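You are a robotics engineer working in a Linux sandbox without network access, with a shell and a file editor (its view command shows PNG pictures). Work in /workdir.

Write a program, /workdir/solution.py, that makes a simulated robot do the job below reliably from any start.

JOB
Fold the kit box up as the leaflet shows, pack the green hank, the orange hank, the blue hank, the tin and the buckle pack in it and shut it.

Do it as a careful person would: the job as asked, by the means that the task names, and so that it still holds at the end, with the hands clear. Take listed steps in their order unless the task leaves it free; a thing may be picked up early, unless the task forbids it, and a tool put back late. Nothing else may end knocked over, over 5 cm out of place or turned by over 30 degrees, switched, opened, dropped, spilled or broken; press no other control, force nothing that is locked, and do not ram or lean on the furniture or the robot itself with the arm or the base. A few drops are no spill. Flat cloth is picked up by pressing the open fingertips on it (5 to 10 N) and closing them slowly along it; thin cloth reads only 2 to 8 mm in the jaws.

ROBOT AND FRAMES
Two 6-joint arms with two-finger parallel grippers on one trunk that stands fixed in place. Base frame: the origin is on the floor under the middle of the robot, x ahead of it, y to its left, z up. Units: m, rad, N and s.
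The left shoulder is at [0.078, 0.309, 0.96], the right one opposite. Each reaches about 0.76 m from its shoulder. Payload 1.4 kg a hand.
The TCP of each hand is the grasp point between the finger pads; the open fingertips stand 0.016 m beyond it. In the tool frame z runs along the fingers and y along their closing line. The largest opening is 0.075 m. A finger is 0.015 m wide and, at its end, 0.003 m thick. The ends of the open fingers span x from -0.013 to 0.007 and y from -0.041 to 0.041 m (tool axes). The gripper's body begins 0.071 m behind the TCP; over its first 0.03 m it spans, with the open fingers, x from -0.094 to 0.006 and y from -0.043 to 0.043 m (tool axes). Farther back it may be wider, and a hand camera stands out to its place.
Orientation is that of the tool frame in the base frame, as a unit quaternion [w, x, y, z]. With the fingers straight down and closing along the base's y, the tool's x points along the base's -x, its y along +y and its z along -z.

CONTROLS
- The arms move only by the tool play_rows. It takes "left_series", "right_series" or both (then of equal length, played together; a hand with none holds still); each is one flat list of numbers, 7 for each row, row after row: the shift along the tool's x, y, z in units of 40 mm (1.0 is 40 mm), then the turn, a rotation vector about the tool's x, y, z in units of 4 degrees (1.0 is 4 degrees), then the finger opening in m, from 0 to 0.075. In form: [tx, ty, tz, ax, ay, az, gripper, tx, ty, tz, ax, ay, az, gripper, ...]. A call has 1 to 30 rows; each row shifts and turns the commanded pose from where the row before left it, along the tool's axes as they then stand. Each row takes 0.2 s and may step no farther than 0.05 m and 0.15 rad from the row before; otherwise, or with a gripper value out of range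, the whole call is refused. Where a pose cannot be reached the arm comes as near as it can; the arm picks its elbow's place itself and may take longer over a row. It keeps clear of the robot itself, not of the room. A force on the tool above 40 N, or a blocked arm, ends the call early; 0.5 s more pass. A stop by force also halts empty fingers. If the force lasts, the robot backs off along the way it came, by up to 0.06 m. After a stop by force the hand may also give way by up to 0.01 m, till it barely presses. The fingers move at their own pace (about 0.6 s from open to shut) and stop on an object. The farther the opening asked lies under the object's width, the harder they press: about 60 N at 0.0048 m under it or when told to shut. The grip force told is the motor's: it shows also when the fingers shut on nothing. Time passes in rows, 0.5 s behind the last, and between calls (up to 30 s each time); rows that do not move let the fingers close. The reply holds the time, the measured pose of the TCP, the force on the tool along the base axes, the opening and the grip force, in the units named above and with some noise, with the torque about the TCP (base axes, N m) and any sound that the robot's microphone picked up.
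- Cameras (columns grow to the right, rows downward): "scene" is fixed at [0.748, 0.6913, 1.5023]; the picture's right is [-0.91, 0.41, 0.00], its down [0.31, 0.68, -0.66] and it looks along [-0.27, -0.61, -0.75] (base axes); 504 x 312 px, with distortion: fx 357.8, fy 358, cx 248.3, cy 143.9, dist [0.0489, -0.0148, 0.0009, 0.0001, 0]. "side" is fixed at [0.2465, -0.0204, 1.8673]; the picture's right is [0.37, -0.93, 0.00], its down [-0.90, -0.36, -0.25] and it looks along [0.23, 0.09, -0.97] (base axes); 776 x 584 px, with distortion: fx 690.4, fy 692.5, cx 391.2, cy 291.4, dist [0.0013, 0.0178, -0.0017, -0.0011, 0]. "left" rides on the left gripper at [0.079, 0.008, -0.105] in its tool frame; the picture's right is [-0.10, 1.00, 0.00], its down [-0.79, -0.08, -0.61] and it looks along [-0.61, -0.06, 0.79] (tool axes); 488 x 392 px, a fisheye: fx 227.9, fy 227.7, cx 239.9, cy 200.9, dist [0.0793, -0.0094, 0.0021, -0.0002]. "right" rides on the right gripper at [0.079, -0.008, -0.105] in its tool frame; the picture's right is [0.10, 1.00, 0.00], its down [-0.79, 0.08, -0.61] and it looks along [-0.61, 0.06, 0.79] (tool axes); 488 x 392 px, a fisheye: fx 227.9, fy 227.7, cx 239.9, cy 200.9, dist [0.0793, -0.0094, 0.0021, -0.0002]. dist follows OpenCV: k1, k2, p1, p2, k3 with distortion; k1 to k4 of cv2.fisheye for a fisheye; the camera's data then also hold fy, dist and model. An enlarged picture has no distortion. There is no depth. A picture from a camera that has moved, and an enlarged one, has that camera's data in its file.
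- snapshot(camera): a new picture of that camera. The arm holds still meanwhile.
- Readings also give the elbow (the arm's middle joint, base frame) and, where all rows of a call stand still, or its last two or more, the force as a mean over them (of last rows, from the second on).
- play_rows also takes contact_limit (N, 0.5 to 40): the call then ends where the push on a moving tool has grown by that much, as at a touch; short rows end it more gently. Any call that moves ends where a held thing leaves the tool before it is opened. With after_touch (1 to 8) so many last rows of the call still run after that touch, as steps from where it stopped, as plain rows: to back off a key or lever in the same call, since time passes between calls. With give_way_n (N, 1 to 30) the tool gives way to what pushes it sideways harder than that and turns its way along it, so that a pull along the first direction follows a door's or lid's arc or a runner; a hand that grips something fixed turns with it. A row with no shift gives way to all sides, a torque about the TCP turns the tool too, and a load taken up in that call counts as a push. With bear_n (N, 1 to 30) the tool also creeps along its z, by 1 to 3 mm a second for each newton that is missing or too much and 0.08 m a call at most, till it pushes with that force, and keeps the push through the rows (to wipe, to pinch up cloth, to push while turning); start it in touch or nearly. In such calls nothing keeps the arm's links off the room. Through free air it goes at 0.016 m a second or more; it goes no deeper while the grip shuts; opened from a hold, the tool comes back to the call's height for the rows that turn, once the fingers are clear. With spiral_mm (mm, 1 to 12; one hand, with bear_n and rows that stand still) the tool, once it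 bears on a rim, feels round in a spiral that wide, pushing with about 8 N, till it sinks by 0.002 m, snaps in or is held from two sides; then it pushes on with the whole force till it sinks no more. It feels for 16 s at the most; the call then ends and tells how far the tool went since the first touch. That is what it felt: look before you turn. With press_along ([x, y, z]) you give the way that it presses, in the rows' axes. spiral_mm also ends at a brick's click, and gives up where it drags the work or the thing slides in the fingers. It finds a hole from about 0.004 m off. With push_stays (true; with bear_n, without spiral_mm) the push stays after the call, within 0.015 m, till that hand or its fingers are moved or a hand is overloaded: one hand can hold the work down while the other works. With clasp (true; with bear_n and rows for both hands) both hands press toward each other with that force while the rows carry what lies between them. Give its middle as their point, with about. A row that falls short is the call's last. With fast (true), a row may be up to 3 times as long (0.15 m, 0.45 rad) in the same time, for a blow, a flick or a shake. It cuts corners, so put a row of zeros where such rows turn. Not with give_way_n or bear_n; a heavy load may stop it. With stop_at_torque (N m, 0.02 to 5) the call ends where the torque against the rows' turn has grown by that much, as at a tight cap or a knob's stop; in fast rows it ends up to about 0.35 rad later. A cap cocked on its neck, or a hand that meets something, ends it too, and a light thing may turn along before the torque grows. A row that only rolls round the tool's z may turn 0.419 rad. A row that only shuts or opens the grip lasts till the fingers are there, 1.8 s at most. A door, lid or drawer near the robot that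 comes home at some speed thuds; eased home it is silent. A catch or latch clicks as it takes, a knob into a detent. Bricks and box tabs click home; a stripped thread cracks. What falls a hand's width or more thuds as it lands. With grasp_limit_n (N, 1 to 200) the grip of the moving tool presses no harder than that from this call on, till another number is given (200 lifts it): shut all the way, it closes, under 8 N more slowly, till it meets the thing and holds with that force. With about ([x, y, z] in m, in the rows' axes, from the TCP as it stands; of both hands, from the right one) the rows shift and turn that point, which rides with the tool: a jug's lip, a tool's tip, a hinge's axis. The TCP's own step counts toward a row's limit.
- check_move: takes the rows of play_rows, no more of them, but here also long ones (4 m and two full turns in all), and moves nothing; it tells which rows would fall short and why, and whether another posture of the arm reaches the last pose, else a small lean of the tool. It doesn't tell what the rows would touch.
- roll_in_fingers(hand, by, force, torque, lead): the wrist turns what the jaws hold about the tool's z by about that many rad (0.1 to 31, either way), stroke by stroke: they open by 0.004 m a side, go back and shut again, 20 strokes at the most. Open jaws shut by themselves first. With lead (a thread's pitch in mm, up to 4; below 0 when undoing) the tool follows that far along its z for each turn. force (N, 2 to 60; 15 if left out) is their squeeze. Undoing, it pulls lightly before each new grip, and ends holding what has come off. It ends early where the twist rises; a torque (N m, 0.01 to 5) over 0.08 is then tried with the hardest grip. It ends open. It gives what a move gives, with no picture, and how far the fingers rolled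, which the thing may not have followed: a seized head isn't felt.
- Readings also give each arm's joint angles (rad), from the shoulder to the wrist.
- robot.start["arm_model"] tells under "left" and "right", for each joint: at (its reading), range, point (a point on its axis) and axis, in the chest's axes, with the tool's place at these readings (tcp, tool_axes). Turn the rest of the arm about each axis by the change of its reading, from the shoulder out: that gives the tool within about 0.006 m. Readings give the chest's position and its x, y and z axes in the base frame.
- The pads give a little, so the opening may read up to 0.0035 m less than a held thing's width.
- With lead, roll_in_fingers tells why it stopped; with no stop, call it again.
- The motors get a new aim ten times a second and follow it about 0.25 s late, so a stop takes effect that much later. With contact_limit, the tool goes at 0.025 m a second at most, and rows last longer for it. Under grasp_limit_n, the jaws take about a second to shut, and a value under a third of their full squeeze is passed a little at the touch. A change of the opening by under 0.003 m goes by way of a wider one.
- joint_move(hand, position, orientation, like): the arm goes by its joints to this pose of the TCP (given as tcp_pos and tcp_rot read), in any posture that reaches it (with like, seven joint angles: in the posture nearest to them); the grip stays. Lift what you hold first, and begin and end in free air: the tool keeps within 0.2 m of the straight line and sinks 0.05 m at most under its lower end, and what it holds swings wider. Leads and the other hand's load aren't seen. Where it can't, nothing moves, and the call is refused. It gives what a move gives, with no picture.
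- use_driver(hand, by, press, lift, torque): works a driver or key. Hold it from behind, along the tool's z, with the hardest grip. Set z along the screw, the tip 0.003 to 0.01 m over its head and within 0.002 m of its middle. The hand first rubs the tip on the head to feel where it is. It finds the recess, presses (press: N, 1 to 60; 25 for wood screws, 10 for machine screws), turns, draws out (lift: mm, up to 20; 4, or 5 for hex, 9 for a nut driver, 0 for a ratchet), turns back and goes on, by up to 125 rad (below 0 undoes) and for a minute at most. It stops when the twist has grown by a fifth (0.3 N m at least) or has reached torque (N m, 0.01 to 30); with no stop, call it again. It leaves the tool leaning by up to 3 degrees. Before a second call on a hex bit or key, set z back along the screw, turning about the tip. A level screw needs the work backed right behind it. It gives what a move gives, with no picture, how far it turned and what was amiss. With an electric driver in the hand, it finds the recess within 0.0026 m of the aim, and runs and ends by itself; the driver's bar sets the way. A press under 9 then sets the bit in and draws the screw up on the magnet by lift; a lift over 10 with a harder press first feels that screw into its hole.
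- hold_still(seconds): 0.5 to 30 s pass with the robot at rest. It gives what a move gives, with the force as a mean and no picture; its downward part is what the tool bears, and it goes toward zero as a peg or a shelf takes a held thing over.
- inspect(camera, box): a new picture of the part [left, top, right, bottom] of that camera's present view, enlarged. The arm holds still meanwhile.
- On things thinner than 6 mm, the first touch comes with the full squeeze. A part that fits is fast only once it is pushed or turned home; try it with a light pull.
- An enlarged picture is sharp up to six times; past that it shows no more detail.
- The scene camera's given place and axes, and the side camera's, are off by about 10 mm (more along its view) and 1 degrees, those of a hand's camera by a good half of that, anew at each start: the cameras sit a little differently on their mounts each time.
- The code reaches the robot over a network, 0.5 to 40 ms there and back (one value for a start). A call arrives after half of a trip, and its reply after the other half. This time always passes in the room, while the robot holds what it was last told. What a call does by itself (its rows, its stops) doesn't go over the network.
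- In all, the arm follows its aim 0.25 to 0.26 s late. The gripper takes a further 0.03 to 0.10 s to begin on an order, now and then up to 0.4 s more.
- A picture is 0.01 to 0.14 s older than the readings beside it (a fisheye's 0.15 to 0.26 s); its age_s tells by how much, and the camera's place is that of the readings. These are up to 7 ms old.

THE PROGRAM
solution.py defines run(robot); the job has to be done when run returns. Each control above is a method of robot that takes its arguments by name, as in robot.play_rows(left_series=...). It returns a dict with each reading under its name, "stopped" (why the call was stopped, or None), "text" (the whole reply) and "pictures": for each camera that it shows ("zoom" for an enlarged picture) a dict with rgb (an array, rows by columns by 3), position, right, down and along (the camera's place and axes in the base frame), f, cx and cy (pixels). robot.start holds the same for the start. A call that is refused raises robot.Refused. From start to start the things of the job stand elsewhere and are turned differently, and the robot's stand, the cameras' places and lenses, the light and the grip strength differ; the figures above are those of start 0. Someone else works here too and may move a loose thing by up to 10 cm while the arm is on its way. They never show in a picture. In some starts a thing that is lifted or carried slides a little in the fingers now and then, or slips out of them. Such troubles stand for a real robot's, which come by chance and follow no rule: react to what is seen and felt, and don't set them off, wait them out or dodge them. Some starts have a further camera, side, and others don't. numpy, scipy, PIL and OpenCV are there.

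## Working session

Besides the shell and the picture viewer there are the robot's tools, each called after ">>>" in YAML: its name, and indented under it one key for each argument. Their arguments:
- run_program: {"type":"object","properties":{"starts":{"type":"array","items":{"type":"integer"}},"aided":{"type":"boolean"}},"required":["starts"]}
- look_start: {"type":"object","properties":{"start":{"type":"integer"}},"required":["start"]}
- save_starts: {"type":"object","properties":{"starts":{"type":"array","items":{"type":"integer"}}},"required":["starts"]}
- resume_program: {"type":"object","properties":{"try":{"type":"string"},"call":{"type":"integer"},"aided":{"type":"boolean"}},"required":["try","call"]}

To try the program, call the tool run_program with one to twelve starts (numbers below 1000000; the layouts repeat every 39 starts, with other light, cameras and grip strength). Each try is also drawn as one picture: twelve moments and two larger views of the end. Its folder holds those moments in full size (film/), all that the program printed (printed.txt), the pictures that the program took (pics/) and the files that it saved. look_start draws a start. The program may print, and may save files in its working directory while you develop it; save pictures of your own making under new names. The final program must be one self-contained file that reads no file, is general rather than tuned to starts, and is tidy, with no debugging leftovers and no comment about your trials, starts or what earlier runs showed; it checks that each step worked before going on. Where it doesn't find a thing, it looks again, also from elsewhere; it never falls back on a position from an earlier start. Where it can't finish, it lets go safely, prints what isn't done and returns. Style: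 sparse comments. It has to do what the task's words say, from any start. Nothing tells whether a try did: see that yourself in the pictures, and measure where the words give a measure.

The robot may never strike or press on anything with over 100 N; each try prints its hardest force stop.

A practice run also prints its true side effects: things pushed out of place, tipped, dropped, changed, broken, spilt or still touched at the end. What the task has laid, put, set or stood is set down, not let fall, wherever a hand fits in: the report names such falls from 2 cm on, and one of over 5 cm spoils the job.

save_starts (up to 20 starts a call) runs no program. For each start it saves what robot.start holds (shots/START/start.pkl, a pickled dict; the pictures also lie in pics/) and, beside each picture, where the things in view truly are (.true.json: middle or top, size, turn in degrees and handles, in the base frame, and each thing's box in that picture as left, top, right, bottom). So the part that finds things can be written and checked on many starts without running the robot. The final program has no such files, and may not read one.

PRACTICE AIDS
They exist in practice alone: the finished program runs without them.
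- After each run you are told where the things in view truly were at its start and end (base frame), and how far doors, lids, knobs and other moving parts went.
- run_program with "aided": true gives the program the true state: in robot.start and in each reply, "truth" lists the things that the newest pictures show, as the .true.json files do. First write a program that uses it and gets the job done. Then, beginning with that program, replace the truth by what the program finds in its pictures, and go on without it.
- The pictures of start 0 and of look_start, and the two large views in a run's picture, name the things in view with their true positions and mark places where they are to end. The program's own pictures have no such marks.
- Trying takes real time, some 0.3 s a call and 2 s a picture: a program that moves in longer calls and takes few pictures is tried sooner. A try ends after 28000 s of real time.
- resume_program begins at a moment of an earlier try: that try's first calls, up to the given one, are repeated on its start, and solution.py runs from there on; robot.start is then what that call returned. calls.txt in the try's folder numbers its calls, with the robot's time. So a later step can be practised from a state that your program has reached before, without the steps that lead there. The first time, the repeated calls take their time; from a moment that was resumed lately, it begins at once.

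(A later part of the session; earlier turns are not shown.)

```bash
cd /workdir; wc -l src/*
```

```text
   200 src/a_geometry.py
   111 src/b_box.py
   366 src/c_world.py
   184 src/c_x_scene.py
   313 src/d_rig.py
   806 src/f_fold.py
   527 src/g_job.py
  2507 total
```

```bash
cd /workdir; cat src/d_rig.py
```

```text
# An aim for a hand: the TCP's true pose, the opening, and the force and torque that the tool is to exert.
Key = namedtuple("Key", "p R width push", defaults=(None, np.zeros(6)))
STIFFNESS = np.array([80, 80, 80, 10, 10, 10.0])
FRICTION_LAG = np.array([0.005, 0.014, 0.009, 0.006, 0.008, 0.008])
DOWN = axes(-EZ, EY)
TABLE_TOP = (np.eye(3), EZ * (TABLE - 0.5), np.array([2, 2, 0.5]))
TRUNK = [(np.eye(3), np.array([0, 0, 0.86]), np.array([0.158, 0.45, 0.06]))]
TRUNK += [(np.eye(3), np.array([0.06, y, 1]), np.array([0.075, 0.06, 0.12])) for y in (-0.3, 0.3)]
TRUNK += [(np.eye(3), np.array([0, 0, 0.96]), np.array([0.158, 0.18, 0.05]))]
FOREARM, FINGERS = 7, 6


def other(hand):
    return HANDS[hand == "left"]


def between(a, b, step=0.06):
    return np.linspace(a, b, int(abs(b - a).max() / step) + 2)


def sphere_gap(ours, theirs):
    """The least gap between two sets of spheres, at any of their poses."""
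    (a, r), (b, s) = ours, theirs
    return (cdist(a.reshape(-1, 3), b.reshape(-1, 3)) - np.tile(r, len(a))[:, None] - np.tile(s, len(b))).min()


class Rig:
    """Moves the arms along joint paths, leading the soft joints by their friction and by the force wanted."""

    def __init__(self, robot):
        self.robot = robot
        chest = np.array(robot.start["chest position"])
        self.arms = {h: Arm(robot.start["arm_model"][h], chest) for h in HANDS}
        self.world = World(self.arms)
        self.q, self.furniture, self.loose, self.astray, self.laden = {}, [], {}, set(), set()
        self.clicked = False
        self.note(robot.start)
        self.aim = dict(self.q)
        self.lead, self.bend, self.push = ({h: np.zeros(6) for h in HANDS} for _ in range(3))
        self.width = {h: min(OPEN, robot.start[h + "_width"]) for h in HANDS}

    def note(self, reply):
        self.reply = reply
        self.clicked |= any(line.startswith("heard") and "click" in line for line in reply.get("text", "").split("\n"))
        for h in HANDS:
            R = Rotation.from_quat(np.roll(reply[h + "_tcp_rot"], -1)).as_matrix()
            self.q[h] = self.arms[h].refine(reply[h + "_tcp_pos"], R, np.array(reply[h + "_joint angles"])[JOINTS])

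    def pose(self, hand):
        return self.world.tool(hand, self.q[hand])

    def tip(self, hand):
        p, R = self.pose(hand)
        return p + R[:, 2] * TIP

    def opening(self, hand):
        return self.reply[hand + "_width"]

    def view(self, hand):
        picture = self.robot.snapshot(camera=hand)["pictures"][hand]
        p, R = self.arms[hand].fk(self.q[hand])
        far = other(hand)
        centres, radii = self.arms[far].spheres(self.q[far] + self.world.errors(far)[:6], self.opening(far))
        held = self.tip(hand) + np.outer((-0.025, 0, 0.025)[:3 * (hand in self.laden)], R[:, 0]) - R[:, 2] * 0.01
        return {**picture, "hand": hand, "q": self.q[hand], "mount": R.T @ (picture["position"] - p),
                "arm": (np.vstack([centres[0], held]), np.r_[radii + 0.006, [0.028] * len(held)]),
                "opening": self.opening(hand),
                "axes": R.T @ np.c_[picture["right"], picture["down"], picture["along"]]}

    def sent(self, hand):
        return self.aim[hand] + self.lead[hand] + self.bend[hand]

    def bending(self, hand, q, push):
        return self.arms[hand].jacobian(q)[2].T @ push / STIFFNESS if push.any() else np.zeros(6)

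    def series(self, hand, Q, widths):
        poses = [self.arms[hand].fk(q) for q in Q]
        return np.array([[*(R.T @ (b - a) / 0.04), *(logm(R.T @ B) / rad(4)), np.clip(w, 0, OPEN)]
                         for (a, R), (b, B), w in zip(poses, poses[1:], widths)]).round(5)

    def send(self, sent, widths, **options):
        """Plays the steps between these joint aims, split where they are too long for a row."""
        scale = 3 if options.get("fast") else 1
        while len(next(iter(widths.values()))):
            rows = {h: self.series(h, sent[h][:31], widths[h]) for h in sent}
            long = np.flatnonzero(np.any([(norm(r[:, :3], axis=1) > 1.24 * scale) |
                                          (norm(r[:, 3:6], axis=1) > 2.13 * scale) for r in rows.values()], 0))
            if len(long):
                sent = {h: np.insert(Q, long + 1, (Q[long] + Q[long + 1]) / 2, 0) for h, Q in sent.items()}
                widths = {h: np.insert(w, long, w[long]) for h, w in widths.items()}
                continue
            try:
                self.note(self.robot.play_rows(**{h + "_series": r.ravel().tolist() for h, r in rows.items()}, **options))
            except self.robot.Refused as refusal:
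                self.halt(rows, refusal)
            if self.reply["stopped"]:
                self.halt(HANDS, self.reply["stopped"])
            if "short" in self.reply["text"]:
                self.halt(rows, "an arm fell short of its aim")
            sent, widths = {h: Q[30:] for h, Q in sent.items()}, {h: w[30:] for h, w in widths.items()}

    def halt(self, hands, why):
        log("WHY", [l for l in self.reply["text"].split("\n") if not l.startswith(("left", "right", "chest", "t:")) or "short" in l])
        for h in hands:
            self.aim[h] = self.q[h]
            self.lead[h], self.bend[h], self.push[h] = np.zeros((3, 6))
            self.astray.add(h)
        raise Stopped(why)

    def miss(self, hand):
        """How far the tool stands from its aim."""
        return norm(self.arms[hand].fk(self.aim[hand])[0] - self.arms[hand].fk(self.q[hand])[0])

    def realign(self, hand):
        """After a stop the arm's command is unknown; a joint move in free air sets it anew."""
        p, R = self.arms[hand].fk(self.sent(hand))
        with suppress(self.robot.Refused):
            self.note(self.robot.joint_move(hand=hand, position=p.tolist(), like=np.insert(self.q[hand], 2, 0).tolist(),
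                                            orientation=np.roll(Rotation.from_matrix(R).as_quat(), 1).tolist()))
            self.astray.discard(hand)

    def play(self, paths, **options):
        """Plays each hand's rows of joint angles, opening and push."""
        count = max(map(len, paths.values()))
        sent, widths = {}, {}
        for h, path in paths.items():
            path = path + path[-1:] * (count - len(path))
            sent[h], widths[h] = [self.sent(h)], np.array([row[1] for row in path], float)
            for q, self.width[h], self.push[h] in path:
                self.lead[h] = np.clip(self.lead[h] + 3 * (q - self.aim[h]), -FRICTION_LAG, FRICTION_LAG)
                self.aim[h], self.bend[h] = q, self.bending(h, q, self.push[h])
                sent[h].append(self.sent(h))
        self.send({h: np.array(Q) for h, Q in sent.items()}, widths, **options)

    def line(self, hand, keys, speed=0.12, spin=0.5):
        """Rows along straight pieces through the keys."""
        q, width, push, rows = self.aim[hand], self.width[hand], self.push[hand], []
        p, R = self.world.tool(hand, q)
        for key in keys:
            twist, before, after = logm(key.R @ R.T), width, width if key.width is None else key.width
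            seconds = max(norm(key.p - p) / speed, norm(twist) / spin, norm(key.push - push) / 25)
            n = max(1, round(seconds / 0.2 + 0.3))
            for s in np.arange(1, n + 1) / n:
                q = self.world.readings(hand, p + (key.p - p) * s, expm(twist * s) @ R, q)
                wanted = before + (after - before) * s
                if s == 1 or min(abs(wanted - width), abs(wanted - after)) > 0.0032:
                    width = wanted
                rows.append((q, width, push + (key.push - push) * s))
            p, R, push = key.p, key.R, key.push
        return rows

    def steps(self, hand, keys):
        """One row for each key."""
        q, rows = self.aim[hand], []
        for key in keys:
            q = self.world.readings(hand, key.p, key.R, q)
            rows.append((q, key.width, key.push))
        return rows

    def move(self, hand, keys, speed=0.12, spin=0.5, rest=0, **options):
        rows = self.line(hand, keys, speed, spin)
        self.play({hand: rows + rows[-1:] * rest}, **options)

    def settle(self, hand, tolerance=0.0015):
        """Trims the lead until the arm, in free air, stands at its aim."""
        for _ in range(2):
            if self.miss(hand) < tolerance:
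                return
            before, miss, lead = self.sent(hand), self.aim[hand] - self.q[hand], self.lead[hand]
            trimmed = np.where(miss * lead > 0, lead + 0.8 * miss, np.sign(miss) * FRICTION_LAG * 0.8)
            self.lead[hand] = np.where(abs(miss) < 0.0012, lead, trimmed).clip(-2 * FRICTION_LAG, 2 * FRICTION_LAG)
            self.send({hand: np.array([before, self.sent(hand)])}, {hand: np.array([self.width[hand]])})

    def obstacles(self):
        return [TABLE_TOP, *self.furniture, *self.loose.values()]

    def clearance(self, hand, Q, width, blocks):
        centres, radii = self.arms[hand].spheres(Q + self.world.errors(hand)[:6], width, hand in self.laden)
        return np.minimum(gaps(blocks, centres, radii), gaps(TRUNK, centres[:, FOREARM:], radii[FOREARM:]) + 0.015)

    def apart(self, left, right, widths=(OPEN, OPEN)):
        """The gap between the arms at each pair of joint angles."""
        (a, r), (b, s) = self.arms["left"].spheres(left, widths[0]), self.arms["right"].spheres(right, widths[1])
        return (norm(a[:, :, None] - b[:, None], axis=3) - r[:, None] - s).min((1, 2))

    def solve(self, hand, key):
        q = self.arms[hand].ik(key.p, key.R)[0][0] - self.world.errors(hand)[:6]
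        return self.world.readings(hand, key.p, key.R, q)

    def parked(self, hand):
        side = 1 if hand == "left" else -1
        return Key(np.array([0.33, side * 0.32, TABLE + 0.23]), turn(EY, -15) @ DOWN)

    def lifted(self, hand, q):
        """The postures in reach that hold the hand higher."""
        p, R = self.arms[hand].fk(q)
        shifts = [EZ * z - R[:, 2] * z / 2 for z in (0.03, 0.06, 0.1)] + [EZ * 0.02 - R[:, 2] * 0.1]
        Q, room = self.arms[hand].ik(p + shifts, [R] * 4)
        return list(Q[room > 0.02])

    def route(self, hand, goal, width, alone):
        """The shortest clear way to these joint angles, as a chain of postures."""
        start, blocks, far = self.aim[hand], self.obstacles() + slabs(self.world.places()), other(hand)

        def lifted(q):
            return [[]] + [[above] for above in self.lifted(hand, q)]

        def cost(chain):
            return sum(abs(b - a).max() + 0.1 for a, b in zip(chain, chain[1:]))

        def clearance(Q):
            gap, poses = self.clearance(hand, Q, width, blocks), {hand: Q, far: self.aim[far]}
            return np.minimum(gap, self.apart(poses["left"], poses["right"], (width, width))) if alone else gap

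        park = self.solve(hand, self.parked(hand))
        middles = [[], [(start + goal) / 4 + park / 2], [np.r_[park[:5], (start[5] + goal[5]) / 2]], [park]]
        chains = [[start, *a, *m, *b, goal] for a in lifted(start) for m in middles for b in lifted(goal)]
        ends = clearance(np.array([start, goal]))
        best = -1, None
        for chain in sorted(chains, key=cost):
            Q = np.vstack([between(a, b) for a, b in zip(chain, chain[1:])])
            away = abs(Q[:, None] - [start, goal]).max(2)
            slack = (clearance(Q) - np.minimum(0.035, (ends - 0.003 + 0.05 * away).min(1))).min()
            if slack >= 0:
                return chain
            best = max(best, (slack, chain), key=lambda pair: pair[0])
        if best[0] < -0.02:
            raise Trouble(f"no clear way for the {hand} hand")
        return best[1]

    def pace(self, hand, chain, speed):
        rows = []
        for a, b in zip(chain, chain[1:]):
            steps = self.series(hand, np.linspace(a, b, 9), np.zeros(8))
            n = max(norm(steps[:, :3], axis=1).max(), norm(steps[:, 3:6], axis=1).max() / 2) * 8 / speed
            rows += list(np.linspace(a, b, int(n) + 2)[1:])
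        return rows

    def in_reach(self, timed):
        """Whether the robot, which keeps clear of itself, would follow these joint paths."""
        rows = {}
        for h, Q in timed.items():
            picks = np.linspace(0, len(Q) - 1, min(len(Q), 30)).round().astype(int)
            rows[h + "_series"] = self.series(h, np.vstack([self.sent(h), Q[picks]]), [self.width[h]] * 30).ravel().tolist()
        try:
            return "short" not in self.robot.check_move(**rows)["text"]
        except self.robot.Refused:
            return True

    def vet(self, hand, keys):
        """Makes sure, before anything is touched, that the robot will follow these keys."""
        Q = [q + self.bending(hand, q, push) for q, _, push in self.steps(hand, keys)]
        if not self.in_reach({hand: np.array(Q)}):
            raise Barred("the robot is in its own way")

    def travel(self, goals, speed, checked=True):
        """Takes the hands to these keys, together or one behind the other; tells whether there was a way."""
        widths = {h: self.width[h] if h not in goals or goals[h].width is None else goals[h].width for h in HANDS}
        ways = {h: [self.aim[h]] for h in HANDS}
        for h, key in goals.items():
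            chain = self.route(h, self.solve(h, key), max(widths[h], self.width[h]), len(goals) == 1)
            ways[h] = self.pace(h, chain, speed)
        for wait, first in [(0, "left"), *itertools.product((3, 6, 12, 30) * (len(goals) - 1), HANDS)]:
            late = other(first)
            timed = {first: ways[first], late: [self.aim[late]] * min(wait, len(ways[first])) + ways[late]}
            count = max(map(len, timed.values()))
            timed = {h: np.array(Q + Q[-1:] * (count + 2 - len(Q))) for h, Q in timed.items()}
            gap = self.apart(*(timed[h] + self.bend[h] for h in HANDS), [widths[h] for h in HANDS])
            clear = len(goals) == 1 or gap.min() > min(0.02, gap[0] - 0.004, gap[-1] - 0.004)
            if clear and (not checked or self.in_reach({h: timed[h] for h in goals})):
                paths = {h: [(q, widths[h], np.zeros(6)) for q in timed[h]] for h in goals}
                self.play(paths, fast=speed > 1, **({} if self.laden else {"grasp_limit_n": 200}))
                for h in goals:
                    if self.miss(h) > 0.014:
                        self.realign(h)
                return True
        return False

    def go(self, goals, speed=1.6):
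        """Takes the hands through free air to these keys, if need be by way of their parking places."""
        for h in sorted(self.astray & set(goals)):
            self.realign(h)
        if self.travel(goals, speed):
            return
        log("detour", list(goals))
        waiting = list(goals)
        for checked in (True, True, False):
            waiting = [h for h in waiting if not self.travel({h: self.parked(h)}, speed, checked)]
        if not self.travel(goals, speed):
            raise Barred("the robot is in its own way")

    def rate(self, hand, keys, blocks, beside=None):
        """The true and the sent joint angles for these keys, and their margin to limits and obstacles (1 is ample)."""
        arm, e = self.arms[hand], self.world.errors(hand)
        true, room = arm.ik([k.p - e[10:13] for k in keys], [k.R for k in keys])
        if room.min() < -0.05:
            return None, room.min() - 1
        bend = np.array([self.bending(hand, q, k.push) for q, k in zip(true, keys)])
        sent = true - e[:6] + bend
        room = min(room.min() + 0.05, (sent - arm.limits[:, 0]).min(), (arm.limits[:, 1] - sent).min())
        width = max(k.width or 0 for k in keys)
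        centres, radii = arm.spheres(true, width)
        gap = min(gaps(blocks, centres[:, :-FINGERS - 2], radii[:-FINGERS - 2]).min(),
                  gaps(self.furniture, centres, radii).min())
        Q = np.stack([true, sent])
        centres, radii = arm.spheres(Q, width)
        gap = min(gap, gaps(TRUNK, centres[:, FOREARM:], radii[FOREARM:]).min() - 0.007)
        for mine, theirs in zip(Q, () if beside is None else beside):
            order = 1 if hand == "left" else -1
            gap = min(gap, self.apart(*(mine, theirs)[::order], (min(width, 0.05), 0)[::order]).min() - 0.012)
        return Q, min((room - 0.04) / 0.2, gap / 0.02, 1)
```

```bash
cd /workdir; sed -n 1,420p src/f_fold.py
```

```text
# A way to do something: its cost, the hand, a function that gives its keys, and the stroke it belongs to.
Plan = namedtuple("Plan", "cost hand keys stroke", defaults=(None,))
# For each wall that lies flat at first: its height, and the middle and half length of its straight edge (mm).
WALLS = {"side": (53, 0, 55), "wing": (45, 227, 22), "flap": (45.4, 0, 55), "top": (58.5, 0, 22), "wall": (51.6, 0, 22)}
FRONT = ("front wall", "wall top", "inner wall")
LID = ("back wall", "lid", "flap", "left wing", "right wing")
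SIDES, WINGS = ("left side", "right side"), ("left wing", "right wing")
EARS = [f"{side} {end} ear" for end in ("front", "back") for side in ("left", "right")]
HEEL = mm([-94, 0, -87])
PIN_FORCE, PIN_GRIP, HOLD_FORCE = 25, 15, 18
GRIP_FOLD, MOST_GAP = 132, 0.08


def fingertip(point, R, width=0.0, force=np.zeros(3), offset=np.zeros(3)):
    """The key that puts the middle of the fingertips, or the place that far beside it, at a point."""
    lever = R[:, 2] * TIP + offset
    return Key(point - lever, R, width, np.r_[force, np.cross(lever, force)])


def raised(key, height):
    return Key(key.p + EZ * height, key.R, key.width)


def landing(key, force=2.0):
    """The last keys of a soft descent onto something firm."""
    free = [raised(key, height) for height in (0.016, 0.01, 0.005, 0)]
    return free + [free[-1]._replace(push=np.r_[0, 0, -force * share, 0, 0, 0]) for share in (0.5, 1)]


def backed(key, distance):
    return Key(key.p - key.R[:, 2] * distance, key.R, key.width)


def upright(yaw, lean=0, toward=EX):
    """A hand that points down, turned by yaw, its wrist leaning toward a direction."""
    return turn(np.cross(EZ, toward), lean) @ turn(EZ, yaw) @ DOWN


def abreast(point, R, edges, out):
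    """Shifts the shut fingers' tip along a level direction until the hand just touches one of these edges."""
    spheres = hand_spheres(0.0)
    d = (point + (spheres[:, :3] - EZ * TIP) @ R.T)[:, None] - np.array(edges)
    half = (spheres[:, 3:] - 0.002) ** 2 - d[..., 2] ** 2
    return point + out * np.where(half > 0, np.sqrt(abs(half)) - d @ out, -0.01).max()


STANCES = [(lean, upright(yaw, lean, turn(EZ, way) @ EX)) for yaw in range(0, 360, 30)
           for lean, way in [(0, 0), *itertools.product((15, 30), range(0, 360, 90))]]


def crease_frame(world, name, along):
    """A place on a flat panel's crease, the way out from it, and the height of the wall beyond."""
    (R, t), panel = world.frame(), PANELS[name]
    height, middle, half = mm(WALLS[name.split()[-1]])
    origin = panel.pivot * [1, 1, 0] + abs(panel.axis) * (middle + along * half)
    return R @ origin + t, R @ np.cross(EZ, panel.axis), height


class Stroke:
    """One finger pins the card behind a crease; the other grips the wall's edge and lifts it as the hand tilts.

    Once the wall stands steeply between the fingers, the edge slides on the pad and the closing grip folds it over.
    """

    def __init__(self, world, name, along, flip, lean, tilt):
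        self.world, self.name, self.along, self.flip, self.lean, self.tilt = world, name, along, flip, lean, tilt
        self.height, angles = crease_frame(world, name, along)[2], world.angles()
        start = angles[name] + (angles["inner wall"] if name == "wall top" else 0)
        self.first = np.interp(start, (6, 16), (-2.5, 2))
        self.reach = self.height * np.cos(rad(start)) + CARD / 2 * np.sin(rad(start))
        self.rise = self.height * np.sin(rad(start)) - CARD / 2
        self.pin = -0.001 if name == "inner wall" else np.clip(OPEN - self.reach - 0.007, 0.009, 0.04)
        self.open = min(OPEN, self.reach + self.pin + 0.012)
        self.shut = max(0.004, self.pin * np.sin(rad(GRIP_FOLD)) / np.sin(rad(GRIP_FOLD - tilt)))

    def stuck_angle(self, tilt):
        shift = self.pin * (np.sin(rad(tilt)) - np.sin(rad(self.first))) - self.reach * np.sin(rad(self.first))
        return tilt + deg(np.arcsin(min(1, (self.rise + CARD / 2 + shift) / self.height)))

    def slides(self, tilt):
        return self.stuck_angle(tilt) - tilt > 45

    def span(self, tilt):
        stuck = self.pin * np.cos(rad(tilt)) + self.height * np.cos(rad(self.stuck_angle(tilt) - tilt))
        return self.shut if self.slides(tilt) and tilt > 0.6 * self.tilt else stuck

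    def key(self, tilt, span, width=None, up=0.0, back=0.0, force=PIN_FORCE, heel=0.0):
        crease, out, _ = crease_frame(self.world, self.name, self.along)
        closing = out * np.cos(rad(tilt)) + EZ * np.sin(rad(tilt))
        tool = turn(closing, self.lean) @ axes(out * np.sin(rad(tilt)) - EZ * np.cos(rad(tilt)), closing * self.flip)
        point = crease - out * self.pin + EZ * (CARD + up) - tool[:, 2] * back
        key = fingertip(point, tool, span if width is None else width, -EZ * force, -closing * span / 2)
        share = heel * (self.rise < 0.005)
        return key._replace(push=key.push + np.r_[0, 0, 0, np.cross(closing * span * share, -EZ * force)])

    def keys(self):
        return [self.key(self.first, self.open, up=self.rise + 0.025, force=0), self.key(self.first, self.open),
                *(self.key(t, self.span(t)) for t in (self.tilt / 2, self.tilt)),
                self.key(self.tilt * 0.6, self.open, back=0.05, force=0)]


class Folder(Rig):
    def __init__(self, robot):
        super().__init__(robot)
        self.table, self.chosen, self.shunned = WORKTOP, [], []

    def look(self, hand, view=None):
        """Brings the box's model up to date with a new picture."""
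        view = view or self.view(hand)
        matched = self.world.fit(view)
        self.seen(view, matched)
        if matched < 0.5 and self.world.overlap(view)[0] > 0.1:
            raise Lost("the box is not as expected")
        return view

    def check(self, hand):
        """A last look before a plan is carried out."""
        before = self.world.x[BOX:].copy()
        view = self.look(hand)
        if (abs(self.world.x[BOX:] - before) > [0.025, 0.025, 0.12] + [rad(17)] * len(CREASES)).any():
            raise Moved("the box is not as it seemed")
        return view

    def measure(self, hand, name, low, high):
        """Looks for a crease's angle anywhere in this range, if need be again from higher up."""
        for again in (False, True):
            if again:
                self.move(hand, [raised(Key(*self.world.tool(hand, self.aim[hand])), 0.035)], rest=2)
            view = self.view(hand)
            self.world.fit(view)
            angle, lead = self.world.gauge(view, name, np.arange(low, high, 3))
            log("gauge", name, angle, round(lead))
            if lead > 10:
                if abs(angle - self.angle(name)) > 5:
                    self.world.expect(name, angle, 3)
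                break
        self.look(hand, view)

    def angle(self, name):
        return self.world.angles()[name]

    def bent(self):
        """The angle between the front wall and the inner wall."""
        return self.angle("wall top") + self.angle("inner wall")

    def seen(self, view, matched):
        pass

    def trace(self, *_):
        pass

    def wait(self, seconds):
        self.note(self.robot.hold_still(seconds=seconds))

    @contextmanager
    def touching(self, hand):
        """Work on the card, which may shift it; after a stop the hand eases its grip and draws back."""
        entry = self.aim[hand]
        try:
            yield
        except Stopped as why:
            log("stopped", why)
            self.trace("stop", None)
            self.shunned += self.chosen
            self.withdraw(hand, entry)
            self.free_hands()
            self.world.loosen(0.015, 5)
        self.world.loosen(0.004, 1.2)

    def free_hands(self):
        for hand in sorted(HANDS, key=lambda h: (h not in self.astray, self.push[h].any())):
            with suppress(Trouble):
                if hand in self.astray or self.push[hand].any():
                    self.withdraw(hand)

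    def withdraw(self, hand, *on):
        q, width = self.q[hand], min(OPEN, self.opening(hand) + 0.02)
        chain = [q, *self.lifted(hand, q)[:2][-1:], *on]
        way = [q] * 4 + self.pace(hand, chain, 0.6) + chain[-1:] * 2
        self.play({hand: [(q, width, np.zeros(6)) for q in way]})
        if hand in self.astray:
            self.realign(hand)

    def at(self, x, y, z):
        """A point given in mm in the box's frame."""
        R, t = self.world.frame()
        return R @ mm([x, y, z]) + t

    def borne(self, point):
        return point[0] > self.table[0, 0] + 0.012

    def blocks(self, *without):
        return self.obstacles() + slabs({n: p for n, p in self.world.places().items() if n not in without})

    def ranked(self, plans, blocks, beside=None):
        """The plans that keep clear of joint limits and obstacles, best first, each with its joint angles."""
        waiting = []
        for plan in sorted(plans, key=lambda plan: plan.cost):
            while waiting and waiting[0][0].cost <= plan.cost:
                yield waiting.pop(0)
            Q, margin = self.rate(plan.hand, plan.keys(), blocks, beside)
            if margin > 0:
                travel = abs(Q[0, 0] - self.aim[plan.hand]).max()
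                failures = sum(hand == plan.hand and abs(q - Q[0, 0]).max() < 0.2 for hand, q in self.shunned)
                waiting.append((plan._replace(cost=plan.cost + 2 * (1 - margin) + 0.2 * travel + failures), Q))
                waiting.sort(key=lambda entry: entry[0].cost)
        yield from waiting

    def adopt(self, plan):
        """Notes how a plan starts, so that another is preferred if it fails."""
        self.chosen.append((plan.hand, self.solve(plan.hand, plan.keys()[0])))
        return plan

    def choose(self, plans, blocks, what, beside=None):
        for plan, _ in self.ranked(plans, blocks, beside):
            return self.adopt(plan)
        raise OutOfReach(f"no way to reach {what}")

    def lift_edge(self, name):
        plans = []
        for along, flip, lean, tilt in itertools.product((0, -1, 1), (1, -1), (0, -20, 20), (48, 41, 34, 27, 20)):
            stroke = Stroke(self.world, name, along, flip, lean, tilt)
            wanted = 34 if name != "inner wall" and (stroke.rise < 0.005 or stroke.pin > 0.032) else 48
            cost = abs(tilt - wanted) / 12 + 0.2 * abs(along) + abs(lean) / 50
            crease, out, _ = crease_frame(self.world, name, along)
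            if self.borne(crease - out * stroke.pin):
                plans += [Plan(cost, hand, stroke.keys, stroke) for hand in HANDS]
        _, hand, _, stroke = self.choose(plans, self.blocks(name), f"the {name}")
        self.go({hand: stroke.keys()[0], other(hand): self.parked(other(hand))})
        self.check(hand)
        self.vet(hand, stroke.keys())
        first, slides = stroke.first, stroke.slides(stroke.tilt)
        angle = 0.54 * (120 if slides else stroke.stuck_angle(stroke.tilt)) - 4
        back = stroke.tilt if slides else next(t for t in np.arange(first, 50) if stroke.stuck_angle(t) > angle)
        tilts = [*np.linspace(first, stroke.tilt, 5), *[stroke.tilt] * 9, *np.linspace(stroke.tilt, back, 5)[1:]]
        grip, wide = partial(stroke.key, first, stroke.span(first), 0.02, force=24), stroke.open
        with self.touching(hand):
            self.move(hand, [*landing(stroke.key(first, wide, force=0)), stroke.key(first, wide, force=24, heel=0.35),
                             grip(heel=0.35)], rest=4, grasp_limit_n=14)
            self.trace("gripped", hand, stroke)
            if self.opening(hand) > stroke.span(first) + 0.002:
                self.move(hand, [grip(heel=0.15)], rest=3)
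                self.trace("eased", hand)
            keys = [stroke.key(t, stroke.span(t), stroke.shut, force=PIN_FORCE - 4 * (i > 13)) for i, t in enumerate(tilts)]
            keys += [stroke.key(back, wide, force=force) for force in (20, 18, 10, 0)]
            self.play({hand: self.steps(hand, keys)}, grasp_limit_n=PIN_GRIP, fast=True)
            self.move(hand, [stroke.key(back, wide, back=0.035, force=0), stroke.key(15, OPEN, up=0.07, force=0)],
                      0.2, 0.7, rest=2)
        if name == "wall top":
            self.world.expect(name, 0.3 * angle, 3)
            self.world.expect("inner wall", 0.7 * angle, 10)
        else:
            self.world.expect(name, angle, 12)
        self.look(hand)
        self.trace("after", hand)

    def holds(self, spots):
        """Plans to press the card down at one of these spots (mm)."""
        def keys(spot, R):
            return [fingertip(self.at(*spot, 3), R, force=-EZ * HOLD_FORCE)]

        return [Plan(0.15 * i + lean / 60, hand, partial(keys, spot, R))
                for i, spot in enumerate(spots) if self.borne(self.at(*spot, 0))
                for lean, R in STANCES for hand in HANDS]

    def partners(self, plans):
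        """The feasible plans with their spheres; the fingers above their tips have to be clear too."""
        blocks, found = self.blocks(), []
        for plan, Q in self.ranked(plans, blocks):
            centres, radii = self.arms[plan.hand].spheres(Q, 0.0)
            if gaps(blocks, centres[:1, -8:-4], radii[-8:-4])[0] > 0.006:
                found.append((plan, (centres, radii)))
        return found

    def partner(self, hand, Q, partners):
        """The cheapest partner that keeps clear of this hand's postures, with its cost."""
        spheres, best = self.arms[hand].spheres(Q, 0.05), (np.inf, None)
        for plan, theirs in partners:
            if plan.hand != hand and plan.cost < best[0]:
                gap = sphere_gap(spheres, theirs)
                cost = plan.cost + max(0, 2 - gap / 0.015)
                if gap > 0.008 and cost < best[0]:
                    best = cost, plan
        return best

    def pair(self, plans, blocks, spots, what):
        """The best plan for which the other hand can hold the card down, and that hold."""
        holds, best = self.partners(self.holds(spots)), (np.inf, None, None)
        for plan, Q in itertools.islice(self.ranked(plans, blocks), 40):
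            if plan.cost > best[0]:
                break
            cost, hold = self.partner(plan.hand, Q, holds)
            if plan.cost + cost < best[0]:
                best = plan.cost + cost, plan, hold
        if best[1] is None:
            raise OutOfReach(f"no way to reach {what} with both hands")
        return self.adopt(best[1]), self.adopt(best[2])

    def assisted(self, plans, blocks, spots, what):
        """Takes a hand to the start of the best plan, with the other one pressing the card down."""
        for holder in (h for h in HANDS if self.push[h].any()):
            tip = self.tip(holder)
            if min(norm(self.at(*spot, 3) - tip) for spot in spots) < 0.025:
                beside = np.array([[self.aim[holder]], [self.sent(holder)]])
                for plan, _ in self.ranked([p for p in plans if p.hand != holder and p.cost < 1], blocks, beside):
                    self.go({plan.hand: self.adopt(plan).keys()[0]})
                    self.check(plan.hand)
                    self.vet(plan.hand, plan.keys())
                    return plan
            self.let_go(holder)
        plan, hold = self.pair(plans, blocks, spots, what)
        self.go({hold.hand: raised(hold.keys()[0], 0.07), plan.hand: plan.keys()[0]})
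        self.check(hold.hand)
        self.vet(plan.hand, plan.keys())
        pressed = hold.keys()[0]
        self.move(hold.hand, [*landing(pressed), pressed], 0.15)
        self.world.loosen(0.002, 0.5)
        self.check(plan.hand)
        return plan

    def overfold_keys(self, name, goal, along, R, straighten, extra=0):
        """The shut fingers push a half raised wall over, and follow it as it springs back."""
        crease, out, height = crease_frame(self.world, name, along)
        start, righting = self.angle(name), straighten * np.cross(EZ, R[:, 2])

        def key(angle, gap=0.0, radial=0.0, tangential=0.0):
            a, tool = rad(angle), expm(righting * np.clip((angle - 70) / 60, 0, 1)) @ R
            up, on = out * np.cos(a) + EZ * np.sin(a), EZ * np.cos(a) - out * np.sin(a)
            lap = min(0.017, height * np.sin(rad(min(start, 90))) - 0.003)
            beside = height * up + tool[:, 2] * lap + out * (0.008 + gap)
            over = (height - lap + 0.002) * up - on * (0.004 + gap)
            share = np.clip((angle - 80) / 40, 0, 1)
            point = crease + EZ * CARD / 2 + beside * (1 - share) + over * share
            return fingertip(point, tool, 0.0, on * tangential - up * radial)

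        first = key(start, 0.012)
        keys = [key(a, 0, np.interp(a, (15, 45, 90, 130, 160), (9, 5, 0, 0, 1)) + extra / 5,
                    np.interp(a, (15, 45, 120, 160), (2, 4, 5.5, 10)) + extra)
                for a in np.interp(range(8), (0, 3, 7), (start, max(start, 80), goal))]
        back = np.linspace(goal, max(0.56 * goal - 3, start) - 18, 4)
        last = key(back[3], 0.006)
        return [raised(first, 0.04), first, *keys, key(back[1]), key(back[2]), last, raised(last, 0.05)]

    def wall_angle(self, hand, name):
        """A wall's angle, as told by the fingertips that press on it; 0 if they are off it."""
        crease, out, height = crease_frame(self.world, name, 0)
        tip = self.tip(hand) - crease - EZ * CARD / 2
        return deg(np.arctan2(tip[2], tip @ out)) * (np.hypot(tip[2], tip @ out) < height + 0.005)

    def overfold(self, name, goal, hold, firmly=False):
        """Gives the angle that was felt; firmly, the push grows until the goal is felt."""
        s, start, out = np.sign(PANELS[name].pivot[0]), self.angle(name), crease_frame(self.world, name, 0)[1]
        spots = [(-20 * s, 45), (-20 * s, -45), (-55 * s, 0), (0, 115)] if name in SIDES else \
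            [(-20 * s, 160), (-55 * s, 200), (-20 * s, 250), (40, 160), (-40, 160)]
        plans = [Plan(lean / 25 + 0.2 * abs(along) + (1 - straighten) * 4, hand,
                      partial(self.overfold_keys, name, goal, along, R, straighten * (R[:, 2] @ out > -0.2)))
                 for hand in HANDS for lean, R in STANCES for along in (0, -1, 1) for straighten in (1, 0.5)]
        plan = self.assisted(plans, self.blocks(*riders(name)), spots, f"the {name}")
        hand, keys, felt = plan.hand, plan.keys(), 0
        log("overfold", name, goal, hand, round(plan.cost, 2), plan.keys.args[2], plan.keys.args[3][:, 2], plan.keys.args[4])
        with self.touching(hand):
            self.move(hand, keys[1:-4], 0.08, rest=1 if firmly else hold)
            if firmly:
                for extra in np.arange(1.5, 14, 1.5):
                    self.trace("push %.0f" % self.wall_angle(hand, name), hand)
                    harder = plan.keys(extra)[-5]
                    if not 0 < self.wall_angle(hand, name) < goal - 2 or self.strains(hand, harder):
                        break
                    self.move(hand, [harder], rest=1)
                self.wait(hold / 5)
            felt = self.wall_angle(hand, name)
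            self.trace("over %.0f" % felt, None)
            self.move(hand, keys[-4:], 0.1, rest=2)
        self.world.expect(name, max(0.58 * (felt or goal) - 3, start), 15 if not felt else 8 if felt > 1.2 * start else 3)
        for ear in riders(name)[1:] if firmly else ():
            self.world.expect(ear, -22, 15)
        self.look(hand)
        if not felt:
            self.measure(hand, name, 0, 115)
        self.trace("after", hand)
        return felt

    def strains(self, hand, key):
        """Whether the push of this key would bend the wrist more than the robot allows."""
        q = self.aim[hand]
        return abs(q + self.bending(hand, q, key.push) - self.q[hand])[3:].max() > rad(17)

    def let_go(self, hand):
        here = Key(*self.world.tool(hand, self.aim[hand]))
        self.move(hand, [here, raised(here, 0.07)], 0.2, rest=2)

    def twist_keys(self, name, flip, outward, sideways):
        """One finger backs the side from within, next to the crease, while the other bends the ear in."""
        (R, t), angles, panel = self.world.frame(), self.world.angles(), PANELS[name]
        s, end = np.sign(panel.outline[0])
        tilt = R @ turn(EX, -end * outward) @ turn(EY, sideways) @ R.T

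        def key(ear, gap):
            places = fold({panel.parent: min(angles[panel.parent], 83), name: ear}, R, t)
            (E, a), (F, b) = places[panel.parent], places[name]
            backing, bending = E @ mm([s * 143, end * 70, 3 + gap]) + a, F @ mm([s * 143, end * 121, -gap]) + b
            tool = axes(-tilt[:, 2], flip * (bending - backing))
            width = min(OPEN, abs(tool[:, 1] @ (bending - backing)))
            return fingertip((backing + bending) / 2, tool, width, offset=tool @ [-0.003, 0, -0.011])

        first, last = key(angles[name], 17 + abs(sideways) / 7), key(30, 15)
        return [backed(first, 0.045), first, *(key(ear, 8) for ear in (20, 45, 70)), last, backed(last, 0.04)]

    def sweep_keys(self, name, flip, outward, sideways):
        """The inner finger sweeps an ear round; then the pair pinches it against the side."""
        (R, t), angles, panel = self.world.frame(), self.world.angles(), PANELS[name]
        s, end = np.sign(panel.outline[0])

        def key(ear, side, radius, width, share, force=0):
            E, shift = fold({panel.parent: side, name: ear}, R, t)[name]
            tool = R @ turn(EX, -end * outward * share) @ turn(EY, sideways) @ axes(-EZ, flip * s * EX)
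            body = 8 * abs(np.sin(rad(ear))) + 7 * max(0, np.cos(rad(ear)))
            radius += 8 * max(0, np.cos(rad(ear))) * (flip * s * end > 0)
```

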